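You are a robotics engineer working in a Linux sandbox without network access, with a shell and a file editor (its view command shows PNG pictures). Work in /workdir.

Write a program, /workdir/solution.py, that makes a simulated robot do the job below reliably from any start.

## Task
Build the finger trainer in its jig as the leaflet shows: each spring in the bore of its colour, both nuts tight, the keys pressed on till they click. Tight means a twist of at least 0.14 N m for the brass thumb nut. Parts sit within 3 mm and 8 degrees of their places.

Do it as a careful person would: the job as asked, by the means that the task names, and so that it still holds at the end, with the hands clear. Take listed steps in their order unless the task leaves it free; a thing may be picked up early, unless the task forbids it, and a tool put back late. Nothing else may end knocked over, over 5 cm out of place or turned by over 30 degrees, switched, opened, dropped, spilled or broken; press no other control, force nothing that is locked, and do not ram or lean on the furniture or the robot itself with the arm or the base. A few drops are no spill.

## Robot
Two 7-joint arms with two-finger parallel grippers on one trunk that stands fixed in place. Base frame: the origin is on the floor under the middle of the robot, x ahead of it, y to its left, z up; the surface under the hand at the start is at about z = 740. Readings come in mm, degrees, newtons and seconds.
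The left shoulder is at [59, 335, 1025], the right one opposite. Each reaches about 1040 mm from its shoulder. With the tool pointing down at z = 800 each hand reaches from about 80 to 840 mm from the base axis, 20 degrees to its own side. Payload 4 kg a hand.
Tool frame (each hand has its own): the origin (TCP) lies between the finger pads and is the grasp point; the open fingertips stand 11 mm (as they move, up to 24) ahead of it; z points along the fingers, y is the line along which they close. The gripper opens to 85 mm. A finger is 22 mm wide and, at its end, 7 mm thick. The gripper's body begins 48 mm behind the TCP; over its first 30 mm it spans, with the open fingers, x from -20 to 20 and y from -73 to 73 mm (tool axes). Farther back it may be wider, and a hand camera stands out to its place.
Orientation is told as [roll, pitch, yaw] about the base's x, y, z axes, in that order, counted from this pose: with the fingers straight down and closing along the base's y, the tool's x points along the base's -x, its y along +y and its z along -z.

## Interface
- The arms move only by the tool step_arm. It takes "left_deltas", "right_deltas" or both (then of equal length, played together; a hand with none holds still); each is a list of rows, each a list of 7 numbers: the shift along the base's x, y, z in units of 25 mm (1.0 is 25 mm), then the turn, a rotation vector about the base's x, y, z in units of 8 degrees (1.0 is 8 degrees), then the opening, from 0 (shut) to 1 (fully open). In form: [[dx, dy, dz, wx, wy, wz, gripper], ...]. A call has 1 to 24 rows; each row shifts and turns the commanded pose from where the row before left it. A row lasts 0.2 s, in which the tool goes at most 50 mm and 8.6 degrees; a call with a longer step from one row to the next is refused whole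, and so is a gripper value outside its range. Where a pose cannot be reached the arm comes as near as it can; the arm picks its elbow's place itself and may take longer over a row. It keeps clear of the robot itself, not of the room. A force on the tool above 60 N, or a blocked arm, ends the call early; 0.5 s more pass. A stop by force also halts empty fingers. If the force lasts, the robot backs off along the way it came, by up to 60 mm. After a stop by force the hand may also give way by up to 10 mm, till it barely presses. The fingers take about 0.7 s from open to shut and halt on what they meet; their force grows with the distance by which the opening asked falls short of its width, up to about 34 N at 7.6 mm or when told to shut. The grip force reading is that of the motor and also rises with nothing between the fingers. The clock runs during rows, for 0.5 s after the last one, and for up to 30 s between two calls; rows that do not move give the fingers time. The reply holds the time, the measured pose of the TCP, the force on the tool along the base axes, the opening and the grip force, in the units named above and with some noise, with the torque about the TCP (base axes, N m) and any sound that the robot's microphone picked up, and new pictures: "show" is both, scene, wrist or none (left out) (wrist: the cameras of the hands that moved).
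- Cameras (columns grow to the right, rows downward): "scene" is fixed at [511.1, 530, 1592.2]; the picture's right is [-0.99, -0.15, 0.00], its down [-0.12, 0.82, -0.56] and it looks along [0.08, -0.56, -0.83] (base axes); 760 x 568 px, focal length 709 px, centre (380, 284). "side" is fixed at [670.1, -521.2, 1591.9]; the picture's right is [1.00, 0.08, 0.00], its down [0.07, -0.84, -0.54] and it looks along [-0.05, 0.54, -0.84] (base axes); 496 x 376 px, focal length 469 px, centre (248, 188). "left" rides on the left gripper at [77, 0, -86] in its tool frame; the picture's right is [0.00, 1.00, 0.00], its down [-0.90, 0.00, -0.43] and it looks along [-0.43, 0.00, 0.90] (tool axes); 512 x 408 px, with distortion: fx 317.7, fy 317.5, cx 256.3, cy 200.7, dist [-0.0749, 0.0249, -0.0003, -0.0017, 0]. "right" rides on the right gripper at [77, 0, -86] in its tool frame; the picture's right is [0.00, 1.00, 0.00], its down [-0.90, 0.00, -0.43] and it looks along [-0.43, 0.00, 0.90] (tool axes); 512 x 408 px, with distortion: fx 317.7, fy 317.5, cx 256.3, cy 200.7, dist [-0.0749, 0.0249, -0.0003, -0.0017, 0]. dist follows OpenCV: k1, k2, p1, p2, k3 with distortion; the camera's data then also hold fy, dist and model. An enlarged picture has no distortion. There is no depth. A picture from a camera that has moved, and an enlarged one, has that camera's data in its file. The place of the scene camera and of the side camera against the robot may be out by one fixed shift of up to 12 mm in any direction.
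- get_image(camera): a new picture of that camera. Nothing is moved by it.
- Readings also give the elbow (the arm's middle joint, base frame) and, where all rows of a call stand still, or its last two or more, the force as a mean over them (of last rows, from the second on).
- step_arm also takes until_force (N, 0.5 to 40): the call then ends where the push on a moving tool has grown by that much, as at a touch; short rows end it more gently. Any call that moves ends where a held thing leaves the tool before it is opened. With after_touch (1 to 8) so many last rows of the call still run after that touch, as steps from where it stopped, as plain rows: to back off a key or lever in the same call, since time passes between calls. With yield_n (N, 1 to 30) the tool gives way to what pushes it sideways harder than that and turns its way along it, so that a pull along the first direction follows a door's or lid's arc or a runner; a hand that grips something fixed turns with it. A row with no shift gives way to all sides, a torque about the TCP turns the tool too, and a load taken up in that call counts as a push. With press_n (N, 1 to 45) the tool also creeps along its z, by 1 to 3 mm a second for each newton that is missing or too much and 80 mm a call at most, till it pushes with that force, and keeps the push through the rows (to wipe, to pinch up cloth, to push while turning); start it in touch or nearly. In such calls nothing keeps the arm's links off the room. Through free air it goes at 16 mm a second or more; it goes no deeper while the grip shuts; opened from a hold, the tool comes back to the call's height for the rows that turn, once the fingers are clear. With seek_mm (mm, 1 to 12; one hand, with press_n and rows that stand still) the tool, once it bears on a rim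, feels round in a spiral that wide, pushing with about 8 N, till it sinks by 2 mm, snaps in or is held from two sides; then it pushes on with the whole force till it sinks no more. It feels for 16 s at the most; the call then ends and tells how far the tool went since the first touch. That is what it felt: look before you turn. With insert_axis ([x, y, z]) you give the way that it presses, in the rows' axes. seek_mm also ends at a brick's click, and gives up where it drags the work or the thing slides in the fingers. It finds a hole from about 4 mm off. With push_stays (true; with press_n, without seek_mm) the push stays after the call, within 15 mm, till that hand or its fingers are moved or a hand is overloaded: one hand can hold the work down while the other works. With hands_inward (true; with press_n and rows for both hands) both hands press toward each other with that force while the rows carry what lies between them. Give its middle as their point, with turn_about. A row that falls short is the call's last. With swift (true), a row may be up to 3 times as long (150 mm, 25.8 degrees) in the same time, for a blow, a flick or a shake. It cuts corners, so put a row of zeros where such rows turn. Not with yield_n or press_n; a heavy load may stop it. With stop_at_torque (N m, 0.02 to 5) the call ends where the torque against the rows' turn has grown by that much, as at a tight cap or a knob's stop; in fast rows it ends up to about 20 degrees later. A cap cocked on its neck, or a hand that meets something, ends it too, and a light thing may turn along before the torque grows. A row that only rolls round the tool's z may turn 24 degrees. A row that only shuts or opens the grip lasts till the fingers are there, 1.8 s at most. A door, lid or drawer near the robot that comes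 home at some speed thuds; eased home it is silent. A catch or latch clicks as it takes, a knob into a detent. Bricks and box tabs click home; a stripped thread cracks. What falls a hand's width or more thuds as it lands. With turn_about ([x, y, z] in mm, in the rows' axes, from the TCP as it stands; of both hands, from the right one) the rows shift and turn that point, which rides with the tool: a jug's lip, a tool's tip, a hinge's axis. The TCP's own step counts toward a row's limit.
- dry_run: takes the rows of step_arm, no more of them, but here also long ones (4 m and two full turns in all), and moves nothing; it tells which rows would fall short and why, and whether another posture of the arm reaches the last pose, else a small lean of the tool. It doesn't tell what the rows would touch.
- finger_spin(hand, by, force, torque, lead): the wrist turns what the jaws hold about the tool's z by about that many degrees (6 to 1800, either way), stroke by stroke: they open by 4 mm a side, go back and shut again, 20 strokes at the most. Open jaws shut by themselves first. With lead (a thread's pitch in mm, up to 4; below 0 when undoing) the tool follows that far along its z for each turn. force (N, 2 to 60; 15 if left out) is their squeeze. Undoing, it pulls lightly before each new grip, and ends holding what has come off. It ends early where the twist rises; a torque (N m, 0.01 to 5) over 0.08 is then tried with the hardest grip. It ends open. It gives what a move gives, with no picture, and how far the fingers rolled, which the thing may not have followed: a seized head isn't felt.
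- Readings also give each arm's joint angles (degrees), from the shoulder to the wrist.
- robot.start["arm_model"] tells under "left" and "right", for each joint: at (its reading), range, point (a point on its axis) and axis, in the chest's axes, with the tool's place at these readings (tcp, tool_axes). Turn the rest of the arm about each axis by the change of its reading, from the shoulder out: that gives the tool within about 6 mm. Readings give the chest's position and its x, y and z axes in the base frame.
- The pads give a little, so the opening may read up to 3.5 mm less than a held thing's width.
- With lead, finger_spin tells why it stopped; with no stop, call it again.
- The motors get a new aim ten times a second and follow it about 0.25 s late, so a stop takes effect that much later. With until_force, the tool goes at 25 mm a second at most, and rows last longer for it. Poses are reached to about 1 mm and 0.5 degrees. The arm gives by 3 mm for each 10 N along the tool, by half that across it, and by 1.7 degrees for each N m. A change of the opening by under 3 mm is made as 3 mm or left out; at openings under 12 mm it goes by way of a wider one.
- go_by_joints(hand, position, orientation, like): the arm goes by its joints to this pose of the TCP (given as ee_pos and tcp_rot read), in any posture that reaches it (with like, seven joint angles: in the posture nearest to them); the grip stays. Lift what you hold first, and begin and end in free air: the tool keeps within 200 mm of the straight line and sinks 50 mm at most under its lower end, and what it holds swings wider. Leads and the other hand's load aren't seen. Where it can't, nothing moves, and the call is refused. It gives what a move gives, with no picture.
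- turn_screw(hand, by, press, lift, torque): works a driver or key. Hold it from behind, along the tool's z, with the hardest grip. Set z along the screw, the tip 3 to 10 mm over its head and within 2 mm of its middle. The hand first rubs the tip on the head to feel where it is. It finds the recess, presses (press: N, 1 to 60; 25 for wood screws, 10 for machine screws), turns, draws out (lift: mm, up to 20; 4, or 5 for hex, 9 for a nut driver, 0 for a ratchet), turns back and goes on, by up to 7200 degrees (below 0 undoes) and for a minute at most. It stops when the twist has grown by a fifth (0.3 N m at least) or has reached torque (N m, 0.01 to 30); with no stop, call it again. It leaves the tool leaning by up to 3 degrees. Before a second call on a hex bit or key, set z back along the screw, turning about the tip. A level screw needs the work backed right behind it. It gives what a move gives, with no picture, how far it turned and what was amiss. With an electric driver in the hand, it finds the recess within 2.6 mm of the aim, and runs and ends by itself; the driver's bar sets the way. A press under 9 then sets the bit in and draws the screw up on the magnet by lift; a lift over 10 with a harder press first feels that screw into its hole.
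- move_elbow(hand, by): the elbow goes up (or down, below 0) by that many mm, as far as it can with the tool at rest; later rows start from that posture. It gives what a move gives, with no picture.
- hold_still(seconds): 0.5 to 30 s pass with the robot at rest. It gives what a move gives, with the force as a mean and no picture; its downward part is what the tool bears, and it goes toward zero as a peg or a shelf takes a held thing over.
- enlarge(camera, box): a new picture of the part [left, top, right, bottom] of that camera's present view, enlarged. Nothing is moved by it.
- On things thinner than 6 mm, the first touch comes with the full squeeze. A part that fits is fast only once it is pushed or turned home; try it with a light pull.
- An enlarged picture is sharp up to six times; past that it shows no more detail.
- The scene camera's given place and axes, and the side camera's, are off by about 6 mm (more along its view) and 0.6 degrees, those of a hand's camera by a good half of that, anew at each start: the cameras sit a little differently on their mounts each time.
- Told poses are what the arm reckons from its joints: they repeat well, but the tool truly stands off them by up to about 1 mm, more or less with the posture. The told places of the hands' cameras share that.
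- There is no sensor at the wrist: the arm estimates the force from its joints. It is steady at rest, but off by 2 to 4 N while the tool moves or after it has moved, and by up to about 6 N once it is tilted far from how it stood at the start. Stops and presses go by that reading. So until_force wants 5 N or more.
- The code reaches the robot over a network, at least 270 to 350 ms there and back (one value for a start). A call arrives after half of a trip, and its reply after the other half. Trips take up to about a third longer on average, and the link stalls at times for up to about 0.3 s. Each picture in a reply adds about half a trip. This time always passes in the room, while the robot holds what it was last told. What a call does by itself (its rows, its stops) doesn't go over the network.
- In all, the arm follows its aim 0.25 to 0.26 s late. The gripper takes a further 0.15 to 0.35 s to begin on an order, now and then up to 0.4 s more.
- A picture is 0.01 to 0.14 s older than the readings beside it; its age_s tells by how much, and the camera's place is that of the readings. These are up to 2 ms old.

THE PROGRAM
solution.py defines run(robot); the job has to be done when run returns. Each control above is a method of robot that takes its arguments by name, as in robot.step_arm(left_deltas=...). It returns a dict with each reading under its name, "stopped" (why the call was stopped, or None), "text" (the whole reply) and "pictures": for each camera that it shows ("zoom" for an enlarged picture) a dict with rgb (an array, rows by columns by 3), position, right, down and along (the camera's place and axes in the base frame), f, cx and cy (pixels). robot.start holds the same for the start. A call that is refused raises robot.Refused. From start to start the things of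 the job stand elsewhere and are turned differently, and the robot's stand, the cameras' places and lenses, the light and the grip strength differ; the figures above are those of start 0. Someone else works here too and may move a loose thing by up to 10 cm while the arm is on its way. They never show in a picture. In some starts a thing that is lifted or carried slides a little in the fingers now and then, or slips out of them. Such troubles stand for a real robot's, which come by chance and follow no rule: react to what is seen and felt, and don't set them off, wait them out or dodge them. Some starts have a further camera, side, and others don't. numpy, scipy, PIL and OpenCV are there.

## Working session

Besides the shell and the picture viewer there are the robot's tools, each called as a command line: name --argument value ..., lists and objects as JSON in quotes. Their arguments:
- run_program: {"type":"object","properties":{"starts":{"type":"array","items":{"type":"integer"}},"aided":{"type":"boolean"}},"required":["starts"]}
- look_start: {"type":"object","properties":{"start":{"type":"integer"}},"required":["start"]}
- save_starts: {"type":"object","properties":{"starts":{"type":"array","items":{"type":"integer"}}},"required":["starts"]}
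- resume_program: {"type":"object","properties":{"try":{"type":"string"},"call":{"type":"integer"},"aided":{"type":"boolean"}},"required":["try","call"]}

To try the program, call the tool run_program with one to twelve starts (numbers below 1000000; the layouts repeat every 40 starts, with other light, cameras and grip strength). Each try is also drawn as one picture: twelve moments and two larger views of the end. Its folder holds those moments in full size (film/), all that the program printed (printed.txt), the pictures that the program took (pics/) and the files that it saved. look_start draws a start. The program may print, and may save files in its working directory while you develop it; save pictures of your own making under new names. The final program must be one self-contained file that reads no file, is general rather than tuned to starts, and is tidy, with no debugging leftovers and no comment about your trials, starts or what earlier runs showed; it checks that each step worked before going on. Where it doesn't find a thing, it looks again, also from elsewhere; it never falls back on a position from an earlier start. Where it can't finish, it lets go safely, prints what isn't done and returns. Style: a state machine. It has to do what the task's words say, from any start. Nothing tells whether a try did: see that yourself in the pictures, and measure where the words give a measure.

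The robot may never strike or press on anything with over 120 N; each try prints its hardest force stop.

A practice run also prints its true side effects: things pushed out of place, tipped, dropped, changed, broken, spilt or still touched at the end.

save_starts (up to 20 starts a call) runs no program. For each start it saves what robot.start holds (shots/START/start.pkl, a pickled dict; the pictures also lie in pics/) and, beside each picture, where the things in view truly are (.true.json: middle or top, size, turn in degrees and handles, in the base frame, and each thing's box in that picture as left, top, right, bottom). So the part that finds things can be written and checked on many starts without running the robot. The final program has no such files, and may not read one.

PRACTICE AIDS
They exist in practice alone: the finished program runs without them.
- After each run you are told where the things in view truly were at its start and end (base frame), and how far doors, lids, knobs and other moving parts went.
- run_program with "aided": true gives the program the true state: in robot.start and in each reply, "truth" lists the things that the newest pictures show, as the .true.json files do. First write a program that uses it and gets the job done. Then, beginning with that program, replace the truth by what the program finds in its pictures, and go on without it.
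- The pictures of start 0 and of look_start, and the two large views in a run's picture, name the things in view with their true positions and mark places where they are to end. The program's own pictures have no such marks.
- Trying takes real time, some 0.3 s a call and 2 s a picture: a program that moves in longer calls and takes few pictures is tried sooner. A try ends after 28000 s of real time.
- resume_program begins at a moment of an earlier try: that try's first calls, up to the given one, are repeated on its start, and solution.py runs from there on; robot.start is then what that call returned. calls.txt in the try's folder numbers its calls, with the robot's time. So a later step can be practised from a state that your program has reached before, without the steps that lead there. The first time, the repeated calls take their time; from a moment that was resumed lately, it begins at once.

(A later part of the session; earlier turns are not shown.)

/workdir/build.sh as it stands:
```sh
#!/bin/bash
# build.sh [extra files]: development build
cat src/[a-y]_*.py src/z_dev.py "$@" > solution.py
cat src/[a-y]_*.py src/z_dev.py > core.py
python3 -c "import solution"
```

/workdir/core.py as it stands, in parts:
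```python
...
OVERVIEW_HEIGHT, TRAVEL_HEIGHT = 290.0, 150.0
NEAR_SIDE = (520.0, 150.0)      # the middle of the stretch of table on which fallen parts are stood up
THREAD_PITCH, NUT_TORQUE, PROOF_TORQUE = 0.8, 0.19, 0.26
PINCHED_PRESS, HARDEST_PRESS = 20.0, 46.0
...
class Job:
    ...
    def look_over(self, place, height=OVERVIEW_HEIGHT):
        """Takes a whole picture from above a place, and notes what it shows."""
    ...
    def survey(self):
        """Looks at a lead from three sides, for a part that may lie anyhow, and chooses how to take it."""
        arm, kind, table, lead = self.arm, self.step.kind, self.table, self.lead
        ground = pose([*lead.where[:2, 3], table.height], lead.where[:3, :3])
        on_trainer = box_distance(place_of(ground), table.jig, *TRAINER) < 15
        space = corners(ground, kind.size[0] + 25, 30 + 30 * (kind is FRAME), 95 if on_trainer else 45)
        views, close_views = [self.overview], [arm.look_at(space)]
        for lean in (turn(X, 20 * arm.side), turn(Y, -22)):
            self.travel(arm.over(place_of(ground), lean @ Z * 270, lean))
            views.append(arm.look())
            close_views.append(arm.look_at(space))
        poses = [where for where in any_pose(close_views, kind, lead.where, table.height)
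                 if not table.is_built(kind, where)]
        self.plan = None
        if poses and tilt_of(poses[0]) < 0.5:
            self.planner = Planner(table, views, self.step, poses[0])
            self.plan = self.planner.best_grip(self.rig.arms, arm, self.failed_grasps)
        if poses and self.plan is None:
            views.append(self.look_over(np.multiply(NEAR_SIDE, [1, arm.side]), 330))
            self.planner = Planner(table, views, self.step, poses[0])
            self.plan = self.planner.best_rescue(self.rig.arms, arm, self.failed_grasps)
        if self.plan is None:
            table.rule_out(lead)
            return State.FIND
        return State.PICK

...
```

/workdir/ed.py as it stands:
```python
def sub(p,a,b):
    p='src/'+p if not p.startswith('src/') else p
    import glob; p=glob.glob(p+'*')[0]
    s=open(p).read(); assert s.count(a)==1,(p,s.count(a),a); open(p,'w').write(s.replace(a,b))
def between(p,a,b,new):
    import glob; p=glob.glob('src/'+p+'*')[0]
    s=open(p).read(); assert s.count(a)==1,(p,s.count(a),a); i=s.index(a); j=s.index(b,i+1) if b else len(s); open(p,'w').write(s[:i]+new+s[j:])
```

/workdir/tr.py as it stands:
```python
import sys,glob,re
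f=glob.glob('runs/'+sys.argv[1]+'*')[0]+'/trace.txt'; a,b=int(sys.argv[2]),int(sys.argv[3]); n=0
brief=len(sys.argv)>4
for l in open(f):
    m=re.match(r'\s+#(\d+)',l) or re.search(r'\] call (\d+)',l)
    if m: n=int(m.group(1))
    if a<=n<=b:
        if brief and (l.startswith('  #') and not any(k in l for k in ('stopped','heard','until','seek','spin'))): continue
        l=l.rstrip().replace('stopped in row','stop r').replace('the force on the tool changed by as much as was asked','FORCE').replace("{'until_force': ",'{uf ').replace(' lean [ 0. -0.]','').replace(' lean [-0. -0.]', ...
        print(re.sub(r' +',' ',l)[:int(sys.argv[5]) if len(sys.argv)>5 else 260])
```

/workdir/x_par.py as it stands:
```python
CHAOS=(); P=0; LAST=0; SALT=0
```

resume_program --try "033_start12" --call 32 --aided true

```text
start 12: the program ran to its end; ended at 318 s after 170 calls; force stops 0; side effects: none; picture: runs/034_start12/film.png
truly, at the start (base frame, mm): black trainer frame middle [837.0, 155.0, 775.0], turned -90.0 degrees; silver guide plate middle [832.0, -148.0, 755.0], turned -71.0 degrees; yellow spring middle [615.0, 168.0, 776.0], turned -90.0 degrees; white plunger middle [561.0, 268.0, 765.0], turned -90.0 degrees; red spring middle [615.0, 268.0, 776.0], turned -90.0 degrees; white plunger middle [561.0, 218.0, 765.0], turned -90.0 degrees; green spring middle [615.0, 118.0, 776.0], turned -90.0 degrees; white plunger middle [561.0, 168.0, 765.0], turned -90.0 degrees; blue spring middle [615.0, 218.0, 776.0], turned -90.0 degrees; white plunger middle [561.0, 118.0, 765.0], turned -90.0 degrees; teal finger key middle [579.0, -85.0, 747.0], turned -122.0 degrees; teal finger key middle [695.0, -146.0, 747.0], turned -104.0 degrees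; teal finger key middle [610.0, -140.0, 747.0], turned -58.0 degrees; teal finger key middle [763.0, -233.0, 747.0], turned -95.0 degrees; brass thumb nut middle [605.0, -285.0, 752.0], turned -86.0 degrees; brass thumb nut middle [686.0, -304.0, 752.0], turned -105.0 degrees
truly, at the end (base frame, mm): black trainer frame middle [881.0, 167.0, 752.0], turned -96.0 degrees; silver guide plate middle [832.0, -148.0, 755.0], turned -71.0 degrees; yellow spring middle [615.0, 168.0, 776.0], turned -90.0 degrees; white plunger middle [561.0, 268.0, 765.0], turned -90.0 degrees; red spring middle [615.0, 268.0, 776.0], turned -90.0 degrees; white plunger middle [561.0, 218.0, 765.0], turned -90.0 degrees; green spring middle [615.0, 118.0, 776.0], turned -90.0 degrees; white plunger middle [561.0, 168.0, 765.0], turned -90.0 degrees; blue spring middle [615.0, 218.0, 776.0], turned -90.0 degrees; white plunger middle [561.0, 118.0, 765.0], turned -90.0 degrees; teal finger key middle [579.0, -85.0, 747.0], turned -122.0 degrees; teal finger key middle [695.0, -146.0, 747.0], turned -104.0 degrees; teal finger key middle [610.0, -140.0, 747.0], turned -58.0 degrees; teal finger key middle [763.0, -233.0, 747.0], turned -95.0 degrees; brass thumb nut middle [605.0, -285.0, 752.0], turned -86.0 degrees; brass thumb nut middle [686.0, -304.0, 752.0], turned -105.0 degrees
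Stopped: no frame is to be seen that can be taken. Not done: put the frame in the jig; put in the blue spring; put in the green spring; put in the red spring; put in the yellow spring; put a plunger on the blue spring; put a plunger on the green spring; put a plunger on the red spring; put a plunger on the yellow spring; put on the guide plate; put on the nut at the square end; put on the nut at the round end; tighten the nut at the square end; tighten the nut at the round end; press on the key over the yellow spring; press on the key over the red spring; press on the key over the green spring; press on the key over the blue spring
0:(90>-90) 0:(90>-90) 0:(90>-90) 0:(90>-90) 0:SURVEY>FIND@127 0:FIND>FIND@129 0:FIND>FIND@135 0:SURVEY>FIND@180 0:SURVEY>FIND@189 | sim 318s real 223s calls 202
```

```bash
cd /workdir && python3 tr.py 034_start12 32 82 | cut -c1-200; grep "plan" runs/034_start12/trace.txt | cut -c1-200
```

```text
FIND [put the frame in the jig] call 32 t=50
 #33 51.7 l 3x [ 2.1 -45.6 0. ] -> [742.1, 245.4, 927.7] [0.2, 17.9, 89.9] F[0.3, 0.1, -0.9] w25.8
SURVEY [put the frame in the jig] call 34 t=52
 #36 54.6 l 4x [-18.1 -58.5 -15. ] -> [724.1, 187.2, 912] [0.2, -1.9, 89.9] F[0.5, 0.8, -0.7] w25.8
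 #39 57.7 l 7x [ 92.7 23.4 -16.1] -> [817, 211, 896.3] [-22.8, 16.7, 83.1] F[0.8, -1.5, -0.8] w25.8
 fit0 pic3 any_pose lead [880.06 167.33 740.56] [([882.7, 166.5, 752.8], 90), ([882.7, 166.5, 752.8], 90), ([883, 166.4, 752.6], 90)]
 #42 62.7 l 11x [-297. 22.3 71.3] -> [519.7, 233.2, 967] [-0.2, 17.8, 90.1] F[0, -1, -0.7] w25.8
 plan [847.89 169.97 752.76] yaw -95.8 lean [57. -5.8] tilt 90 rest -90 w 16.0 30.0 crowd 0.0 left [174.24 -28. -0. ] flip None stretch 704 cpu 1.3
 TRUTH [([882, 167, 752], -96, 90)]
PICK [put the frame in the jig] call 43 t=63
 #44 67.5 l 16x [ 379.2 -2.8 -164.4] -> [899.8, 230.2, 801.9] [-0.2, 28, 173.9] F[0.3, 0.5, -1.3] w29.9
 fit1 pic7 tipped_frame [848.94 170.84 752.67] yaw -95.7 lean [57. -5.7] q0.74
 #46 70.5 l 8x [ 1. 1.2 -31.9] {uf 8} -> [900.5, 230.7, 770.3] [-0.1, 28, 173.9] F[2, 0, -1.2] w29.9
 #47 72.0 l 1x [0. 0. 0.] -> [900.7, 231.5, 770.7] [-0.2, 28, 174.4] F[1.2, -0.2, -1.3] w16.0
 #48 73.3 l 3x [ 0. 0. 32.] -> [900.3, 231.3, 803] [-0.3, 28, 174.3] F[1.7, -0.5, -3.3] w16.0
 TRUTH [([882, 167, 784], -96, 90)]
SET_DOWN [put the frame in the jig] call 48 t=73
 #49 75.8 l 8x [ 0.2 0.2 -0.2] -> [900.7, 231.5, 801.9] [0.1, 28.1, 174.5] F[1.7, 0.2, -3.5] w16.0
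 #50 76.9 l 1x [ 0. 0. -25.8] -> [902.1, 231, 780.7] [0, 28.3, 174.5] F[2.2, 0, -0.6] w16.0
 #51 79.1 l 6x [ -1.4 0.6 -13. ] {uf 6} -> [901.1, 231.8, 770.5] [0, 27.7, 174.5] F[1.8, -0.9, 0.2] w16.0 stop r 6 (left hand): FORCE
 #52 80.7 l 1x [0. 0. 0.] -> [900.3, 232, 770.4] [0, 27.7, 174.5] F[1.4, -0.3, -0.9] w29.9
 #53 82.1 l 3x [ 0. 0. 32.] -> [899.8, 231.6, 802.6] [0, 27.7, 174.5] F[1.3, 1, -1.7] w29.9
FIND [put the frame in the jig] call 53 t=82
 #54 86.1 l 16x [-156.9 13.2 125.2] -> [744.5, 244.8, 927.6] [-0.4, 18.2, 90.1] F[0.3, -0.8, -0.7] w29.9
SURVEY [put the frame in the jig] call 55 t=86
 #57 88.8 l 4x [-19.2 -59.4 -15. ] -> [724.7, 184.8, 911.8] [-0.1, -2.1, 89.8] F[0, -0.6, 0.2] w29.9
 #60 92.0 l 7x [ 73.4 27.4 -16.1] -> [798, 212.7, 895.7] [-23.2, 16.5, 82.9] F[0.4, -1.1, -1] w29.9
 fit2 pic11 any_pose lead [860.43 168.73 740.56] [([881.9, 166.7, 753.2], 90), ([881.9, 166.7, 753.2], 90), ([881.8, 166.7, 753.4], 90)]
 #63 96.8 l 10x [-277.5 20.9 71.4] -> [520, 233.9, 967.4] [0, 18.1, 90.1] F[0.3, -0.4, -0.9] w29.9
 plan [847.1 170.19 753.25] yaw -95.7 lean [57. -5.7] tilt 90 rest -90 w 16.0 30.0 crowd 0.1 left [174.33 -28. 0. ] flip None stretch 717 cpu 1.4
 TRUTH [([881, 168, 752], -96, 90)]
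PICK [put the frame in the jig] call 64 t=97
 #65 101.7 l 16x [ 363.8 -133.8 -161.3] -> [885.2, 100.2, 805.3] [-0.1, 27.9, 174.2] F[1.2, 0, -1.2] w29.9
 fit3 pic15 tipped_frame [848.3 171.14 752.76] yaw -95.7 lean [57. -5.7] q0.59
 #67 104.7 l 8x [ 0.9 0.6 -32.2] {uf 8} -> [885.9, 100.1, 774] [-0.1, 27.8, 174.2] F[2.4, -0.5, -1.8] w29.9
 #68 106.1 l 1x [0. 0. 0.] -> [885.9, 100.4, 773.6] [-0.1, 27.8, 174.2] F[2, -0.3, -1.9] w16.0
 #69 107.5 l 3x [ 0. 0. 32.] -> [885.1, 101.1, 805.3] [0.1, 27.8, 174.3] F[1, 0.3, -3.3] w16.0
 TRUTH [([881, 168, 783], -96, 90)]
SET_DOWN [put the frame in the jig] call 69 t=108
 #70 110.0 l 8x [ 0.5 -0.1 -0.2] -> [885.7, 100.5, 804.8] [0.1, 27.8, 174.3] F[0.5, 0.3, -2.7] w16.0
 #71 111.0 l 1x [ 0. -0. -25.8] -> [886.5, 100.5, 780.5] [0.1, 28.2, 174.3] F[0.6, 0.3, -3.3] w16.0
 #72 112.6 l 4x [-0.1 -0. -9.2] {uf 6} -> [886.3, 100, 773] [-0.1, 28.1, 174.2] F[2.8, 0.7, 1] w16.0
 #73 114.0 l 1x [0. 0. 0.] -> [886, 100.5, 770.5] [-0.1, 27.7, 174.2] F[2.5, 0.5, -2] w29.9
 #74 115.4 l 3x [ 0. 0. 32.] -> [885.4, 100.3, 803.2] [-0.1, 27.7, 174.2] F[1.3, 0, -1.8] w29.9
FIND [put the frame in the jig] call 74 t=115
 #75 119.4 l 16x [-142.3 144.6 125. ] -> [743.9, 246, 926.9] [0, 18.4, 90.1] F[-0.2, -0.5, -0.4] w29.9
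SURVEY [put the frame in the jig] call 76 t=119
 #78 122.3 l 4x [-18.6 -57.8 -14.7] -> [724.9, 187.6, 912] [0, -2.1, 90.1] F[0.6, 0.4, 0.8] w29.9
 #81 125.4 l 7x [ 94.9 22.6 -16.1] -> [820.1, 211, 896.5] [-23.1, 16.6, 83.2] F[0.2, -0.7, -1.6] w29.9
 fit4 pic19 any_pose lead [882.43 166.32 740.56] [([882.4, 165.8, 752.8], 90), ([882.4, 165.8, 752.8], 90), ([882.4, 165.8, 752.8], 90)]
    plan [847.89 169.97 752.76] yaw -95.8 lean [57.  -5.8] tilt 90 rest -90 w 16.0 30.0 crowd 0.0 left [174.24 -28.    -0.  ] flip None stretch 704 cpu 1.3
    plan [847.1  170.19 753.25] yaw -95.7 lean [57.  -5.7] tilt 90 rest -90 w 16.0 30.0 crowd 0.1 left [174.33 -28.     0.  ] flip None stretch 717 cpu 1.4
    plan [847.54 169.34 752.82] yaw -95.7 lean [57.  -5.7] tilt 90 rest -90 w 16.0 30.0 crowd 0.0 left [174.26 -28.    -0.  ] flip None stretch 703 cpu 1.5
    plan [847.23 169.4  752.61] yaw -95.8 lean [57.  -5.8] tilt 90 rest -90 w 16.0 30.0 crowd 0.0 left [174.21 -28.     0.  ] flip None stretch 718 cpu 1.5
```

```bash
cd /workdir && python3 - <<'E'
from ed import *
sub('g_',"NEAR_SIDE = (520.0, 150.0)      # the middle of the stretch of table on which fallen parts are stood up\n",
 "NEAR_SIDE = ((520, 150), (520, 0))      # the stretch of table on which fallen parts are stood up\n")
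sub('g_',"            views.append(self.look_over(np.multiply(NEAR_SIDE, [1, arm.side]), 330))\n",
 "            views += [self.look_over([x, y * arm.side], 330) for x, y in NEAR_SIDE]\n")
E
./build.sh state.py x_chaos.py x_par.py
```

```text
(no output)
```

resume_program --try "033_start12" --call 32 --aided true

```text
start 12: the program ran to its end; ended at 176 s after 75 calls; force stops 0; side effects: none; picture: runs/035_start12/film.png
truly, at the start (base frame, mm): black trainer frame middle [837.0, 155.0, 775.0], turned -90.0 degrees; silver guide plate middle [832.0, -148.0, 755.0], turned -71.0 degrees; yellow spring middle [615.0, 168.0, 776.0], turned -90.0 degrees; white plunger middle [561.0, 268.0, 765.0], turned -90.0 degrees; red spring middle [615.0, 268.0, 776.0], turned -90.0 degrees; white plunger middle [561.0, 218.0, 765.0], turned -90.0 degrees; green spring middle [615.0, 118.0, 776.0], turned -90.0 degrees; white plunger middle [561.0, 168.0, 765.0], turned -90.0 degrees; blue spring middle [615.0, 218.0, 776.0], turned -90.0 degrees; white plunger middle [561.0, 118.0, 765.0], turned -90.0 degrees; teal finger key middle [579.0, -85.0, 747.0], turned -122.0 degrees; teal finger key middle [695.0, -146.0, 747.0], turned -104.0 degrees; teal finger key middle [610.0, -140.0, 747.0], turned -58.0 degrees; teal finger key middle [763.0, -233.0, 747.0], turned -95.0 degrees; brass thumb nut middle [605.0, -285.0, 752.0], turned -86.0 degrees; brass thumb nut middle [686.0, -304.0, 752.0], turned -105.0 degrees
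truly, at the end (base frame, mm): black trainer frame middle [701.0, 0.0, 785.0], turned -90.0 degrees; silver guide plate middle [832.0, -148.0, 755.0], turned -71.0 degrees; yellow spring middle [615.0, 167.0, 776.0], turned -90.0 degrees; white plunger middle [561.0, 266.0, 765.0], turned -89.0 degrees; red spring middle [615.0, 267.0, 776.0], turned -90.0 degrees; white plunger middle [561.0, 216.0, 765.0], turned -89.0 degrees; green spring middle [615.0, 117.0, 776.0], turned -90.0 degrees; white plunger middle [561.0, 166.0, 765.0], turned -90.0 degrees; blue spring middle [615.0, 217.0, 776.0], turned -90.0 degrees; white plunger middle [561.0, 116.0, 765.0], turned -105.0 degrees; teal finger key middle [579.0, -85.0, 747.0], turned -122.0 degrees; teal finger key middle [695.0, -146.0, 747.0], turned -104.0 degrees; teal finger key middle [610.0, -140.0, 747.0], turned -58.0 degrees; teal finger key middle [763.0, -233.0, 747.0], turned -95.0 degrees; brass thumb nut middle [605.0, -285.0, 752.0], turned -86.0 degrees; brass thumb nut middle [686.0, -304.0, 752.0], turned -105.0 degrees
The finger trainer is built.
0:(90>-90) 0:(90>0) | sim 176s real 125s calls 107
```

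```bash
cd /workdir; ls; wc -l src/*; cat build.sh; cat x_chaos.py x_par.py
```

```text
build.sh
cat2.py
core.py
cs.py
devlib.py
dl.py
ed.py
exp.py
exp_lib.py
g1.py
g2.py
holds.py
jigs.json
jigs.py
lm.py
mkstate.py
mont.py
montage.py
o28.txt
old
p1.py
p2.py
p3.py
p4.py
p5.py
p6.py
p7.py
pics
pv.py
reach_plate.py
runs
sf.py
shots
slides.py
solution.py
src
start0
state.py
stats.py
t1.py
t10.py
t11.py
t12.py
t13.py
t14.py
t15.py
t16.py
t17.py
t18.py
t19.py
t2.py
t20.py
t21.py
t22.py
t23.py
t24.py
t25.py
t26.py
t27.py
t28.py
t29.py
t3.py
t30.py
t31.py
t32.py
t33.py
t34.py
t35.py
t4.py
t5.py
t6.py
t7.py
t8.py
t9.py
tr.py
view
vis.py
x_chaos.py
x_drop.py
x_flip.py
x_par.py
x_put.py
   129 src/a_geometry.py
   258 src/b_vision.py
   278 src/c_arm.py
   226 src/d_shapes.py
   467 src/e_parts.py
   209 src/f_planning.py
   526 src/g_job.py
   118 src/z_dev.py
  2211 total
#!/bin/bash
# build.sh [extra files]: development build
cat src/[a-y]_*.py src/z_dev.py "$@" > solution.py
cat src/[a-y]_*.py src/z_dev.py > core.py
python3 -c "import solution"
def tweak(job,state):
    spy=job.rig.robot; seed=int(abs(spy.start['left_ee_pos'][0]*10+spy.start['right_ee_pos'][1]*10)); rng=np.random.default_rng(seed+SALT)
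    play=Arm.play; seen=set(); luck=rng.random((20,3))
    def play2(arm,steps,loaded=False,**o):
        k=len(STEPS)-len(job.to_do)
        if spy.tag.startswith('aim') and k in CHAOS and k not in seen and len(steps)>3 and not globals().get('BLOB'):
            seen.add(k)
            if luck[k,0]<P:
                n=len(steps); cut=int(luck[k,1]*(min(n,5) if luck[k,2]<.6 else n)); end=min(cut+4,24,n+3)
                rows=[[*map(float,s/[25,25,25,8,8,8]),(arm.asked_opening if i<min(cut,20) else job.plan.grip.width+14)/85] for i,s in enumerate((list(steps[:cut+2])+[STILL]*4)[:end])]
                job.rig.call('step_arm',**{f'{arm.name}_deltas':rows}); arm.follow_aim(True); play(arm,[STILL]); say('CHAOS',k,cut,n); spy.notes.append(f'[drop{k}]')
                return 'the held thing left the tool'
        return play(arm,steps,loaded,**o)
    Arm.play=play2
    nx=Job.next_step
    def nx2(job):
        r=nx(job); k=len(STEPS)-len(job.to_do)
        if k>LAST: job.to_do.clear(); return State.FINISH
        return r
    Job.next_step=nx2
CHAOS=(); P=0; LAST=0; SALT=0
```

```bash
cd /workdir; cat src/a_geometry.py src/b_vision.py src/c_arm.py
```

```text
from collections import Counter
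from dataclasses import dataclass, replace
from enum import Enum
from functools import cache
from itertools import product, takewhile
from typing import Callable

import cv2
import numpy as np
from scipy.ndimage import gaussian_filter1d
from scipy.spatial.transform import Rotation

# ----------------------------------------------------------------------------
# Geometry.  Lengths are in mm, angles in degrees, poses are 4 x 4 matrices.
# ----------------------------------------------------------------------------

X, Y, Z = np.eye(3)
FINGERS_DOWN = np.diag([-1.0, 1.0, -1.0])


def turn(axis, degrees):
    return Rotation.from_rotvec(unit(axis) * degrees, degrees=True).as_matrix()


def turn_vector(matrix):
    return Rotation.from_matrix(matrix).as_rotvec(degrees=True)


def unit(vector):
    vector = np.asarray(vector, float)
    return vector / (np.linalg.norm(vector, axis=-1, keepdims=True) + 1e-12)


def norm(vector):
    return float(np.linalg.norm(vector))


def pose(place=(0, 0, 0), axes=None):
    matrix = np.eye(4)
    matrix[:3, 3] = place
    if axes is not None:
        matrix[:3, :3] = axes
    return matrix


def small_pose(six):
    return pose(six[:3], Rotation.from_rotvec(six[3:], degrees=True).as_matrix())


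def step_between(start, end):
    """The shift and the turn vector, in the base's axes, from one pose to another."""
    return np.r_[end[:3, 3] - start[:3, 3], turn_vector(end[:3, :3] @ start[:3, :3].T)]


def stepped(start, step):
    return pose(start[:3, 3] + step[:3], small_pose(step)[:3, :3] @ start[:3, :3])


def inverse(matrix):
    return np.linalg.inv(matrix)


def apply(matrix, points):
    return np.asarray(points, float) @ matrix[:3, :3].T + matrix[:3, 3]


def apply_each(matrices, points):
    return np.einsum("cij,nj->cni", matrices[:, :3, :3], points) + matrices[:, None, :3, 3]


def place_of(matrix):
    return matrix[:3, 3].copy()


def shifted(matrix, shift):
    return pose(shift) @ matrix


def heading(vector):
    return float(np.degrees(np.arctan2(vector[1], vector[0])))


def wrap(degrees):
    return (degrees + 180.0) % 360.0 - 180.0


def angle_between(a, b):
    return float(np.degrees(np.arccos(np.clip(unit(a) @ unit(b), -1, 1))))


def tilt_of(matrix):
    return angle_between(matrix[:3, 2], Z)


def attitude(yaw, pitch=0.0, roll=0.0):
    """Tool axes.  The pitch, about the closing line, leans the wrist to the camera's side."""
    return turn(Z, yaw) @ turn(X, roll) @ turn(Y, -pitch) @ FINGERS_DOWN


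def attitude_angles(axes):
    x, y, z = (axes @ FINGERS_DOWN).T
    return np.degrees([np.arctan2(-y[0], y[1]), np.arctan2(x[2], z[2]), np.arcsin(np.clip(y[2], -1, 1))])


def tool_angles(tool):
    """What a reading calls the orientation of a pose."""
    return Rotation.from_matrix(tool[:3, :3] @ FINGERS_DOWN).as_euler("xyz", degrees=True)


def corners(where, half_length, half_width, height, foot=0.0):
    return apply(where, list(product((-half_length, half_length), (-half_width, half_width), (foot, height))))


def box_distance(points, where, half_length, half_width, height):
    """How far each point lies outside a box that stands on the table; below 0 inside."""
    local = apply(inverse(where), points)
    beyond = np.stack([abs(local[..., 0]) - half_length, abs(local[..., 1]) - half_width,
                       local[..., 2] - height], -1)
    return np.linalg.norm(np.maximum(beyond, 0), axis=-1) + np.minimum(beyond.max(-1), 0)


def hidden_by(eye, points, where, low, high):
    """Which of the lines of sight from the eye to the points pass through a box."""
    start = apply(inverse(where), eye)
    rays = apply(inverse(where), points) - start
    rays = np.where(np.abs(rays) < 1e-6, 1e-6, rays)
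    a, b = (np.array(low) - start) / rays, (np.array(high) - start) / rays
    enter, leave = np.minimum(a, b).max(-1), np.maximum(a, b).min(-1)
    return (enter < leave) & (enter < 1) & (leave > 0)


# ----------------------------------------------------------------------------
# Pictures, and the fitting of outlines to them
# ----------------------------------------------------------------------------

CAMERA_TILT = 25.49
CAMERA_MOUNT = pose([76.76, 0.0, -86.69], turn(Y, -CAMERA_TILT) @ turn(Z, 90))
CAMERA_SIZE = np.array([512.0, 408.0])
PAD_HALF_WIDTH, PAD_LENGTH, PAD_THICKNESS, PAD_RUBBER = 11.0, 37.35, 6.66, 1.64


def fingertip_reach(opening):
    """How far the fingertips stand ahead of the TCP; they swing on links."""
    return float(np.sqrt(57.49 ** 2 - (opening / 2 - 5.5) ** 2) - 33.3)


def finger_boxes(tool, opening):
    """Boxes round the pads and their links, each a pose with two opposite corners."""
    half, tip = opening / 2, fingertip_reach(opening)
    return [(tool, (-x, side * (half + inner), tip - back), (x, side * (half + outer), tip - front))
            for x, inner, outer, back, front in ((11.5, -0.6, 8, 38, -0.3), (8, 7, 19, 38, 8), (15, 1, 30, 70, 38))
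            for side in (1, -1)]


# Colours are told against the table's mat, which cancels light and colour cast.
# The arguments are logarithms: red over green, blue over green, and brightness.
COLOURS = {
    "mat": lambda r, b, light: (abs(r - b) < 0.11) & (abs(b) < 0.12),
    "orange": lambda r, b, light: (r > 0.47) & (b < -0.52) & (light > -0.7),
    "wood": lambda r, b, light: (r > 0.27) & (r < 0.5) & (b < -0.33) & (b > -0.2 - 1.2 * r),
    "white": lambda r, b, light: (r - b > 0.12) & (r - b < 0.54) & (r > 0) & (light > -0.2),
    "brass": lambda r, b, light: ((r > 0.1) & (r < 0.6) & (b < -0.24 - 1.2 * r)) | ((r - b > 0.2) & (light > 0.35)),
    "teal": lambda r, b, light: (r < -0.27) & (abs(b + 0.07) < 0.2),
    "yellow": lambda r, b, light: (r > 0.1) & (r < 0.48) & (b < -0.24 - 1.2 * r),
    "red": lambda r, b, light: (r > 0.55) & (b > -0.1 - 0.5 * r),
    "green": lambda r, b, light: (r < 0.05) & (b < -0.3),
    "blue": lambda r, b, light: b > 0.14,
}


def told_camera(picture):
    axes = np.stack([picture["right"], picture["down"], picture["along"]], 1)
    return pose(picture["position"], Rotation.from_matrix(axes).as_matrix())


class View:
    """A picture of a hand's camera, with the camera's and the tool's pose."""

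    def __init__(self, picture, mount, opening, mat=None, told_mount=CAMERA_MOUNT):
        self.rgb, self.mat = picture["rgb"], mat
        self.focal = np.array([picture["f"], picture.get("fy", picture["f"])], float)
        self.centre = np.array([picture["cx"], picture["cy"]], float) - 0.5
        self.distortion = np.array(picture.get("dist", np.zeros(5)), float)
        self.tool = told_camera(picture) @ inverse(told_mount)
        self.camera = self.tool @ mount
        self.opening, self.screens = opening, finger_boxes(self.tool, opening)
        self.smooth = cv2.GaussianBlur(self.rgb.astype(np.float32), (0, 0), 1.0)
        self.light = cv2.GaussianBlur((self.rgb.astype(np.float32) / 255) ** 2.2, (0, 0), 1.0)

    @property
    def eye(self):
        return place_of(self.camera)

    def project(self, points):
        seen = apply(inverse(self.camera), points)
        depth = np.maximum(seen[..., 2], 1.0)
        x, y = np.clip(seen[..., 0] / depth, -2, 2), np.clip(seen[..., 1] / depth, -2, 2)
        k1, k2, p1, p2, _ = self.distortion
        r2 = x * x + y * y
        gain = 1 + k1 * r2 + k2 * r2 * r2
        bent = np.stack([x * gain + 2 * p1 * x * y + p2 * (r2 + 2 * x * x),
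                         y * gain + p1 * (r2 + 2 * y * y) + 2 * p2 * x * y], -1)
        return self.centre + self.focal * bent

    def point_at(self, pixels, height):
        """Where the rays of these pixels meet the level plane at that height."""
        bent = (np.asarray(pixels, float) - self.centre) / self.focal
        straight = bent
        for _ in range(4):
            r2 = (straight ** 2).sum(-1, keepdims=True)
            straight = bent / (1 + self.distortion[0] * r2 + self.distortion[1] * r2 * r2)
        rays = np.concatenate([straight, np.ones_like(straight[..., :1])], -1) @ self.camera[:3, :3].T
        return self.eye + rays * (height - self.eye[2]) / np.minimum(rays[..., 2:], -0.05)

    def scale_at(self, point):
        """Pixels for each mm at that point."""
        return self.focal[0] / max(apply(inverse(self.camera), point)[2], 1.0)

    def shows(self, points, margin=4):
        """Which points lie in the picture, and not behind the fingers or what they hold."""
        pixels = self.project(points)
        size = np.array(self.rgb.shape[1::-1])
        inside = ((pixels > margin) & (pixels < size - margin)).all(-1)
        for box in self.screens:
            inside &= ~hidden_by(self.eye, points, *box)
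        return inside

    def sample(self, image, pixels):
        """Values of an image of this view at pixels of any shape (..., 2)."""
        flat = pixels.reshape(-1, 2).astype(np.float32)
        rows = -(-len(flat) // 1024)
        padded = np.zeros((rows * 1024, 2), np.float32)
        padded[:len(flat)] = flat
        values = cv2.remap(image, padded.reshape(rows, 1024, 2), None, cv2.INTER_LINEAR,
                           borderMode=cv2.BORDER_REPLICATE)
        return values.reshape(rows * 1024, -1)[:len(flat)].reshape(pixels.shape[:-1] + image.shape[2:])

    @property
    def free_rows(self):
        """How many of the picture's rows, from its top, are clear of the fingers."""
        corner = apply(self.tool, [PAD_HALF_WIDTH, 0, fingertip_reach(self.opening)])
        return int(np.clip(self.project(corner)[1] - 5, 1, len(self.rgb)))

    def mat_colour(self):
        tones = np.log(self.smooth[:self.free_rows:2, ::2].reshape(-1, 3) + 4)
        blueness = tones[:, 2] - tones[:, 0]
        return np.median(tones[abs(blueness - np.percentile(blueness, 70)) < 0.1], 0)

    def is_colour(self, name, values):
        red, green, blue = np.moveaxis(np.log(values + 4) - self.mat, -1, 0)
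        burnt_out = values[..., 1] > 230
        return COLOURS[name](red - green, blue - green, green + burnt_out)

    def mask(self, name):
        return self.is_colour(name, self.smooth)

    def share(self, name, points):
        """The share of the points in view that have this colour."""
        points = points[self.shows(points, 1)]
        if len(points) == 0:
            return 0.0
        return float(self.is_colour(name, self.sample(self.smooth, self.project(points))).mean())

    def covered_by(self, points, margin=0.0):
        """A mask of the pixels that the points' hull takes up, widened by a margin in mm."""
        hull = cv2.convexHull(np.round(self.project(points)).astype(np.int32))
        mask = np.zeros(self.rgb.shape[:2], np.uint8)
        cv2.fillConvexPoly(mask, hull, 1)
        cv2.polylines(mask, [hull], True, 1, 1 + int(2 * margin * self.scale_at(points.mean(0))))
        return mask > 0


def line(start, end, count):
    """Points of an edge, each with the edge's direction: an array (count, 2, 3)."""
    start, end = np.array(start, float), np.array(end, float)
    along = (np.arange(count)[:, None] + 0.5) / count
    return np.stack([start + (end - start) * along, np.tile(unit(end - start), (count, 1))], 1)


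def arc(centre, radius, count, middle=0.0, half_span=180.0):
    angles = np.radians(middle + half_span * (2 * (np.arange(count) + 0.5) / count - 1))
    cos, sin, flat = np.cos(angles), np.sin(angles), np.zeros(count)
    return np.stack([np.array(centre, float) + radius * np.stack([cos, sin, flat], 1),
                     np.stack([-sin, cos, flat], 1)], 1)


def edges_in_view(view, outline, where):
    """The outline's points in the part's own axes that this view can show."""
    edges = np.concatenate(outline(apply(inverse(where), view.eye)))
    return edges[view.shows(apply(where, edges[:, 0]))]


def pixel_normals(view, edges, where):
    pixels = view.project(apply(where, edges[:, 0]))
    along = unit(view.project(apply(where, edges[:, 0] + 0.1 * edges[:, 1])) - pixels)
    return pixels, np.stack([along[:, 1], -along[:, 0]], 1)


def nearest_edges(view, pixels, normals, reach):
    """For each pixel, the strongest edge within reach along its normal."""
    reach = max(3, int(reach))
    steps = np.arange(-reach - 3, reach + 4)
    along = np.stack([-normals[:, 1], normals[:, 0]], 1)
    grid = (pixels[:, None, None] + normals[:, None, None] * steps[None, :, None, None]
            + along[:, None, None] * np.arange(-2, 3)[None, None, :, None])
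    profile = view.sample(view.light, grid).mean(2)
    slope = np.linalg.norm(gaussian_filter1d(profile, 1.0, axis=1, order=1), axis=2)
    contrast = 116 * slope / (gaussian_filter1d(profile.mean(2), 2.0, axis=1) + 0.004) ** 0.55
    merit = np.sqrt(contrast) * np.exp(-0.5 * (steps / reach) ** 2)
    merit[:, 1:-1] *= (slope[:, 1:-1] >= slope[:, 2:]) & (slope[:, 1:-1] >= slope[:, :-2])
    merit[:, :3] = merit[:, -3:] = 0
    rows, best = np.arange(len(pixels)), merit.argmax(1).clip(1, len(steps) - 2)
    before, peak, after = (slope[rows, best + k] for k in (-1, 0, 1))
    offset = steps[best] + np.clip(0.5 * (before - after) / (before - 2 * peak + after - 1e-12), -1, 1)
    return pixels + normals * offset[:, None], (merit[rows, best] > 0) & (contrast[rows, best] > 1.0)


def best_match(view, outline, guess, candidates, slack=0.35):
    """Of the candidate poses, the one whose outline lies best on the picture's edges."""
    edges = edges_in_view(view, outline, guess)
    if len(edges) < 8:
        return guess
    blur = max(1.0, slack * view.scale_at(place_of(guess)))
    tone = cv2.GaussianBlur(view.smooth, (0, 0), blur)
    slopes = [cv2.Sobel(tone, cv2.CV_32F, *order) * blur / 8 for order in ((1, 0), (0, 1))]
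    _, normals = pixel_normals(view, edges, guess)
    pixels = view.project(apply_each(candidates, edges[:, 0]))
    gx, gy = (view.sample(slope, pixels) for slope in slopes)
    across = np.linalg.norm(gx * normals[:, :1] + gy * normals[:, 1:], axis=-1)
    along = np.linalg.norm(gx * normals[:, 1:] - gy * normals[:, :1], axis=-1)
    merit = np.maximum(across - along, 0) / (across + 6.0)
    return candidates[merit.mean(1).argmax()]


def pose_grid(guess, pivot, *ranges):
    """Poses round a guess; each range is (which of the six freedoms, reach, step)."""
    axes = [np.arange(-round(reach / step), round(reach / step) + 1) * step for _, reach, step in ranges]
    mesh = np.stack(np.meshgrid(*axes, indexing="ij"), -1).reshape(-1, len(ranges))
    six = np.zeros((len(mesh), 6))
    six[:, [freedom for freedom, _, _ in ranges]] = mesh
    moves = np.tile(np.eye(4), (len(mesh), 1, 1))
    moves[:, :3, 3] = six[:, :3]
    moves[:, :3, :3] = Rotation.from_rotvec(six[:, 3:], degrees=True).as_matrix()
    return pivot @ moves @ inverse(pivot) @ guess


def fit_outline(sightings, guess, spread, pivot=None, reaches=(1.2, 0.8, 0.5, 0.4)):
    """Refines a pose so that outlines lie on the edges of their pictures.

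    sightings are pairs of a view and an outline.  spread tells how far the pose
    may be off, as three shifts and three turns in the pivot's axes.  Returns
< truncated 23 characters >are of the outline that found its edge.
    """
    pivot = guess if pivot is None else pivot
    stiffness = 1 / np.maximum(np.asarray(spread, float), 1e-3) ** 2
    six = np.zeros(6)

    def moved(by):
        return pivot @ small_pose(by) @ inverse(pivot) @ guess

    for reach in reaches:
        pairs, total = [], 0
        for view, outline in sightings:
            edges = edges_in_view(view, outline, moved(six))
            if len(edges) == 0:
                continue
            scale = view.scale_at(apply(moved(six), edges[:, 0].mean(0)))
            pixels, normals = pixel_normals(view, edges, moved(six))
            found, good = nearest_edges(view, pixels, normals, reach * scale)
            pairs.append((view, edges[good, 0], found[good], normals[good] / scale))
            close = max(0.25, 0.9 / scale)
            total += len(edges)
        if sum(len(points) for _, points, _, _ in pairs) < 8:
            return guess, 0.0

        def misses(by):
            where = moved(by)
            return np.concatenate([((view.project(apply(where, points)) - found) * normals).sum(1)
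                                   for view, points, found, normals in pairs])

        for width in (reach / 2, reach / 3, reach / 3):
            miss = misses(six)
            slope = np.stack([(misses(six + 1e-3 * step) - miss) / 1e-3 for step in np.eye(6)], 1)
            weight = 1 / (1 + (miss / width) ** 2) ** 2 / 0.2 ** 2
            six = six - np.linalg.solve(slope.T @ (slope * weight[:, None]) + np.diag(stiffness),
                                        slope.T @ (weight * miss) + stiffness * six)
    return moved(six), float((np.abs(misses(six)) < close).sum() / total)


# ----------------------------------------------------------------------------
# An arm with its gripper and its camera
# ----------------------------------------------------------------------------

FULL_OPENING = 85.0
WRIST_TO_TCP = 309.5
EASY_REACH, FULL_REACH = 714.0, 726.0
WIDEST_WRIST = 570.0        # keeps the forearm over the table, and off what stands beside it
WORK_PITCH, EASY_PITCHES, STEEP_PITCHES = -18.0, (-39.0, 9.0), (-61.0, 38.0)
STILL = np.zeros(6)


def finger_outline(opening):
    """The edges of both pads as their camera sees them, in the tool's axes."""
    half, tip, x = opening / 2, fingertip_reach(opening), PAD_HALF_WIDTH
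    root, corner = tip - PAD_LENGTH, tip - 3.5
    edges = []
    for side in (1, -1):
        face, rubber, back = (side * (half + depth) for depth in (0.05, PAD_RUBBER, PAD_THICKNESS))
        edges += [line((x, back, tip - 5), (x, back, root + 2), 14),
                  line((x, rubber, tip - 5), (x, rubber, root + 2), 10),
                  line((-x, face, tip - 6), (-x, face, root + 2), 14),
                  line((-5, face, tip), (5, face, tip), 6),
                  line((x, rubber, corner), (x, back - side, corner), 7),
                  line((x, rubber + side, root), (x, back - side, root), 5)]
    return lambda eye: edges


@cache
def hand_points(opening):
    """Points on the skin of the fingers, the gripper's body and the camera, in the tool's axes."""
    half, tip = opening / 2, fingertip_reach(opening)
    points = []
    for back in (0, 5, 12, 20, 30, 40, 50, 60, 72, 84, 96):
        outer = min(half + 7 + 0.46 * max(back - 4, 0), 73)
        thick = PAD_HALF_WIDTH if back < 40 else 20
        points += [(x * thick, side * y, tip - back) for x in (-1, -0.5, 0, 0.5, 1) for side in (1, -1)
                   for y in (half, (half + outer) / 2, outer)]
    points += [point for z in (-92, -120, -150) for point in arc((0, 0, z), 43, 16)[:, 0]]
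    return np.concatenate([points, corners(CAMERA_MOUNT, 15, 15, 0, -30)])


class Arm:
    def __init__(self, rig, name):
        self.rig, self.name = rig, name
        self.side = 1 if name == "left" else -1
        self.lens, self.mat = rig.robot.start["pictures"][name], None
        self.offset = np.zeros(3)       # from the told TCP to the one that goes with the pictures
        self.mount = self.told_mount = inverse(self.tool) @ told_camera(self.lens)
        self.asked_opening = min(FULL_OPENING, self.read("grip_width"))
        model = rig.robot.start["arm_model"][name]
        self.shoulder = np.array(model["point"][1]) + rig.robot.start["chest position"]
        self.first_joints = self.read("joint angles")
        self.aim, self.free_moves = self.tool, 0

    # Readings

    def read(self, what):
        value = self.rig.readings[f"{self.name}_{what}"]
        return np.array(value, float) if isinstance(value, (list, tuple)) else value

    @property
    def tool(self):
        axes = Rotation.from_euler("xyz", self.read("tcp_rot"), degrees=True).as_matrix()
        return pose(self.read("ee_pos") + self.offset, axes @ FINGERS_DOWN)

    @property
    def opening(self):
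        return self.read("grip_width")

    # Reach

    def to_wrist(self, tool):
        return apply(tool, [0, 0, -WRIST_TO_TCP]) - self.shoulder

    def stretch(self, tool):
        return norm(self.to_wrist(tool))

    def overhang(self, tool):
        """How much too far to the side the wrist stands at that pose."""
        return max(self.side * (self.to_wrist(tool) + self.shoulder)[1] - WIDEST_WRIST, 0.0)

    def twist(self, tool):
        """About how far the last joint stands from its middle at that pose."""
        return wrap(attitude_angles(tool[:3, :3])[0] - heading(self.to_wrist(tool)) - 180)

    def can_lean(self, tool):
        """The tool can lean far only with its camera toward the other arm."""
        yaw, pitch, roll = attitude_angles(tool[:3, :3])
        low, high = STEEP_PITCHES if abs(wrap(yaw - 90 * self.side)) < 25 else EASY_PITCHES
        return low < pitch < high and abs(roll) < 50

    def reaches(self, tool):
        return (self.stretch(tool) < FULL_REACH and abs(self.twist(tool)) < 152 and self.can_lean(tool)
                and self.overhang(tool) == 0)

    def drawn_in(self, tool, reach=EASY_REACH):
        """The pose, shifted level toward the shoulder as far as the reach demands."""
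        tool = shifted(tool, -Y * self.side * self.overhang(tool))
        wrist = self.to_wrist(tool)
        excess = norm(wrist[:2]) - np.sqrt(max(reach ** 2 - wrist[2] ** 2, 0))
        return shifted(tool, -unit(wrist * [1, 1, 0]) * max(excess, 0))

    # Motion

    def play(self, steps, loaded=False, **options):
        """Plays steps (a shift and a turn vector each); tells why it was stopped, or None.

        loaded says that the tool bears on something, and so stays behind its aim.
        """
        for first in range(0, len(steps), 24):
            batch = steps[first:first + 24]
            rows = [[*map(float, step / [25, 25, 25, 8, 8, 8]), self.asked_opening / FULL_OPENING] for step in batch]
            stopped = self.rig.call("step_arm", **{f"{self.name}_deltas": rows}, **options)
            for step in batch:
                self.aim = stepped(self.aim, step)
            if "show" in options:
                self.agree_with_camera()
            if stopped or not loaded:
                self.follow_aim(afresh=bool(stopped) or "press_n" in options)
            if stopped:
                return stopped
        return None

    def agree_with_camera(self):
        """Takes up the small gap between the told places of the tool and of its camera."""
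        told = told_camera(self.rig.readings["pictures"][self.name]) @ inverse(self.told_mount)
        gap = place_of(told) - place_of(self.tool)
        self.offset, self.aim = self.offset + gap, shifted(self.aim, gap)

    def follow_aim(self, afresh):
        """Keeps track of the commanded pose, round which the readings scatter."""
        gap = step_between(self.aim, self.tool)
        self.free_moves = 0 if afresh or abs(gap).max() > 2 else self.free_moves + 1
        self.aim = stepped(self.aim, gap / min(self.free_moves + 1, 5))

    def steps_to(self, poses, speed):
        steps, here, start = [], self.aim, attitude_angles(self.aim[:3, :3])
        wound = self.side * (160 - self.read("joint angles")[6])
        start[0] = wound + wrap(start[0] - wound)
        for goal in poses:
            end = attitude_angles(goal[:3, :3])
            end[0] = heading(self.to_wrist(goal)) + self.side * 180 + self.twist(goal)
            origin, way = place_of(here), place_of(goal) - place_of(here)
            count = int(np.ceil(max(norm(way) / (speed * 0.2), np.abs(end - start).sum() / 8.0, 1)))
            for share in np.arange(1, count + 1) / count:
                then = pose(origin + share * way, attitude(*(start + share * (end - start))))
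                then = self.drawn_in(then, FULL_REACH + 2)
                step = step_between(here, then)
                rows = 1 + int(norm(step[:3]) / 45)
                steps += [step / rows] * rows
                here = then
            start = end
        return steps

    def go(self, *poses, speed=170.0, rest=0, **options):
        """Goes in straight lines through the poses, at a speed in mm a second."""
        return self.play(self.steps_to(poses, speed) + [STILL] * rest, **options)

    def shift(self, by, speed=60.0, rest=0, **options):
        count = int(np.ceil(max(norm(by) / (speed * 0.2), 1)))
        return self.play([np.r_[by, 0, 0, 0] / count] * count + [STILL] * rest, **options)

    def travel(self, goal, height, **options):
        """Goes up to a height, across with the tool leaning little, and down to the goal."""
        ways = []
        for end in (self.aim, goal):
            over = shifted(end, Z * max(height - end[2, 3], 0))
            yaw, pitch, roll = attitude_angles(end[:3, :3])
            way = [over] if end[2, 3] < height - 1 else []
            if not EASY_PITCHES[0] < pitch < EASY_PITCHES[1]:
                way.append(pose(place_of(over), attitude(yaw, np.clip(pitch, *EASY_PITCHES), roll)))
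            ways.append([self.drawn_in(tool) for tool in way])
        return self.go(*ways[0], *ways[1][::-1], goal, rest=1, **options)

    @property
    def wrist_flipped(self):
        joints = self.read("joint angles")
        return abs(joints[4]) > 100 or joints[5] < 0

    def unflip(self, goal):
        """Goes by the joints to a pose in free air, in the posture that the arm had at first."""
        self.rig.call("go_by_joints", hand=self.name, position=place_of(goal).tolist(),
                      orientation=tool_angles(goal).tolist(), like=self.first_joints.tolist())
        self.follow_aim(afresh=True)

    def miss(self, goal):
        """How far the fingertips are from where a pose would have them."""
        tip = Z * fingertip_reach(self.opening)
        return apply(self.tool, tip) - apply(goal, tip)

    def settle(self, goal, speed=70.0, within=0.35):
        """Goes to a pose, and corrects till the fingertips are close to it in the level."""
        stopped = self.go(goal, speed=speed, rest=1)
        for _ in range(3):
            miss = self.miss(goal)
            if stopped or norm(miss[:2]) < within:
                break
            stopped = self.play([np.r_[-0.7 * miss, 0, 0, 0]])
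        return stopped

    def grip(self, opening):
        self.asked_opening = float(np.clip(opening, 0, FULL_OPENING))
        return self.play([STILL])

    def spin(self, degrees, lead, force, torque):
        """Turns what is between the jaws, stroke by stroke; tells why it stopped, or None."""
        stopped = self.rig.call("finger_spin", hand=self.name, by=degrees, lead=lead, force=force, torque=torque)
        self.asked_opening = self.opening
        self.follow_aim(afresh=True)
        return stopped

    # Camera

    def over(self, place, way, lean=np.eye(3)):
        """The tool's pose that has the camera that way off a place; far to the side, it looks outward."""
        axes = lean @ attitude(90 * self.side, WORK_PITCH)
        tool = pose(way - axes @ place_of(self.mount), axes)
        swing = np.degrees(self.overhang(shifted(tool, place)) / (way[2] + 200))
        return self.drawn_in(pose(place, turn(X, swing * self.side)) @ tool)

    def view(self, picture):
        return View(picture, self.mount, self.opening, self.mat, self.told_mount)

    def look(self):
        """A whole picture; it has to show mostly the mat, which sets the colours."""
        view = self.view(self.rig.robot.get_image(camera=self.name)["pictures"][self.name])
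        view.mat = self.mat = view.mat_colour()
        return view

    def look_at(self, points, margin=0.0):
        """An enlarged picture that holds the points, with a margin in mm."""
        seen = apply(inverse(self.tool @ self.mount), np.reshape(points, (-1, 3)))
        depth = np.maximum(seen[:, 2:], 20.0)
        pixels = self.lens["f"] * seen[:, :2] / depth + [self.lens["cx"], self.lens["cy"]]
        rim = self.lens["f"] * margin / depth
        low, high = (pixels - rim).min(0), (pixels + rim).max(0)
        half = np.clip(((high - low) / CAMERA_SIZE).max(), 1 / 6, 0.98) * CAMERA_SIZE / 2
        middle = np.clip((low + high) / 2, half, CAMERA_SIZE - half)
        box = [int(round(edge)) for edge in np.r_[middle - half, middle + half]]
        return self.view(self.rig.robot.enlarge(camera=self.name, box=box)["pictures"]["zoom"])

    def calibrate(self):
        """Finds how the camera sits on its mount from the fingers; tells if that worked."""
        views = []
        for opening, sides in ((FULL_OPENING, [(1,), (-1,)]), (22.0, [(1, -1)])):
            self.grip(opening)
            tip = fingertip_reach(opening)
            for shown in sides:
                pads = list(product((-PAD_HALF_WIDTH, PAD_HALF_WIDTH), np.multiply(shown, opening / 2 + 4),
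                                    (tip, tip - 34)))
                views.append(self.look_at(apply(self.tool, pads), 9))
        sightings = [(view, finger_outline(view.opening)) for view in views]
        for view in views:
            view.camera, view.screens = self.told_mount, []
        grid = pose_grid(np.eye(4), self.told_mount, (0, 10, 0.5), (1, 10, 0.5), (2, 15, 2.5))
        fingers, quality = fit_outline(sightings, best_match(*sightings[-1], np.eye(4), grid),
                                       [5, 5, 5, 0.5, 0.5, 0.5], self.told_mount, (1.5, 1.2, 0.8, 0.5, 0.4, 0.3))
        self.mount = inverse(fingers) @ self.told_mount
        return quality > 0.75


class Rig:
    """The robot with its newest readings."""

    def __init__(self, robot):
        self.robot = robot
        self.readings = robot.start
        self.clicked = False
        self.arms = self.left, self.right = Arm(self, "left"), Arm(self, "right")

    def call(self, control, **arguments):
        self.readings = getattr(self.robot, control)(**arguments)
        sounds = [row for row in self.readings["text"].splitlines() if row.startswith("heard")]
        self.clicked |= any("snap" in sound or "click" in sound for sound in sounds)
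        return self.readings["stopped"]
```

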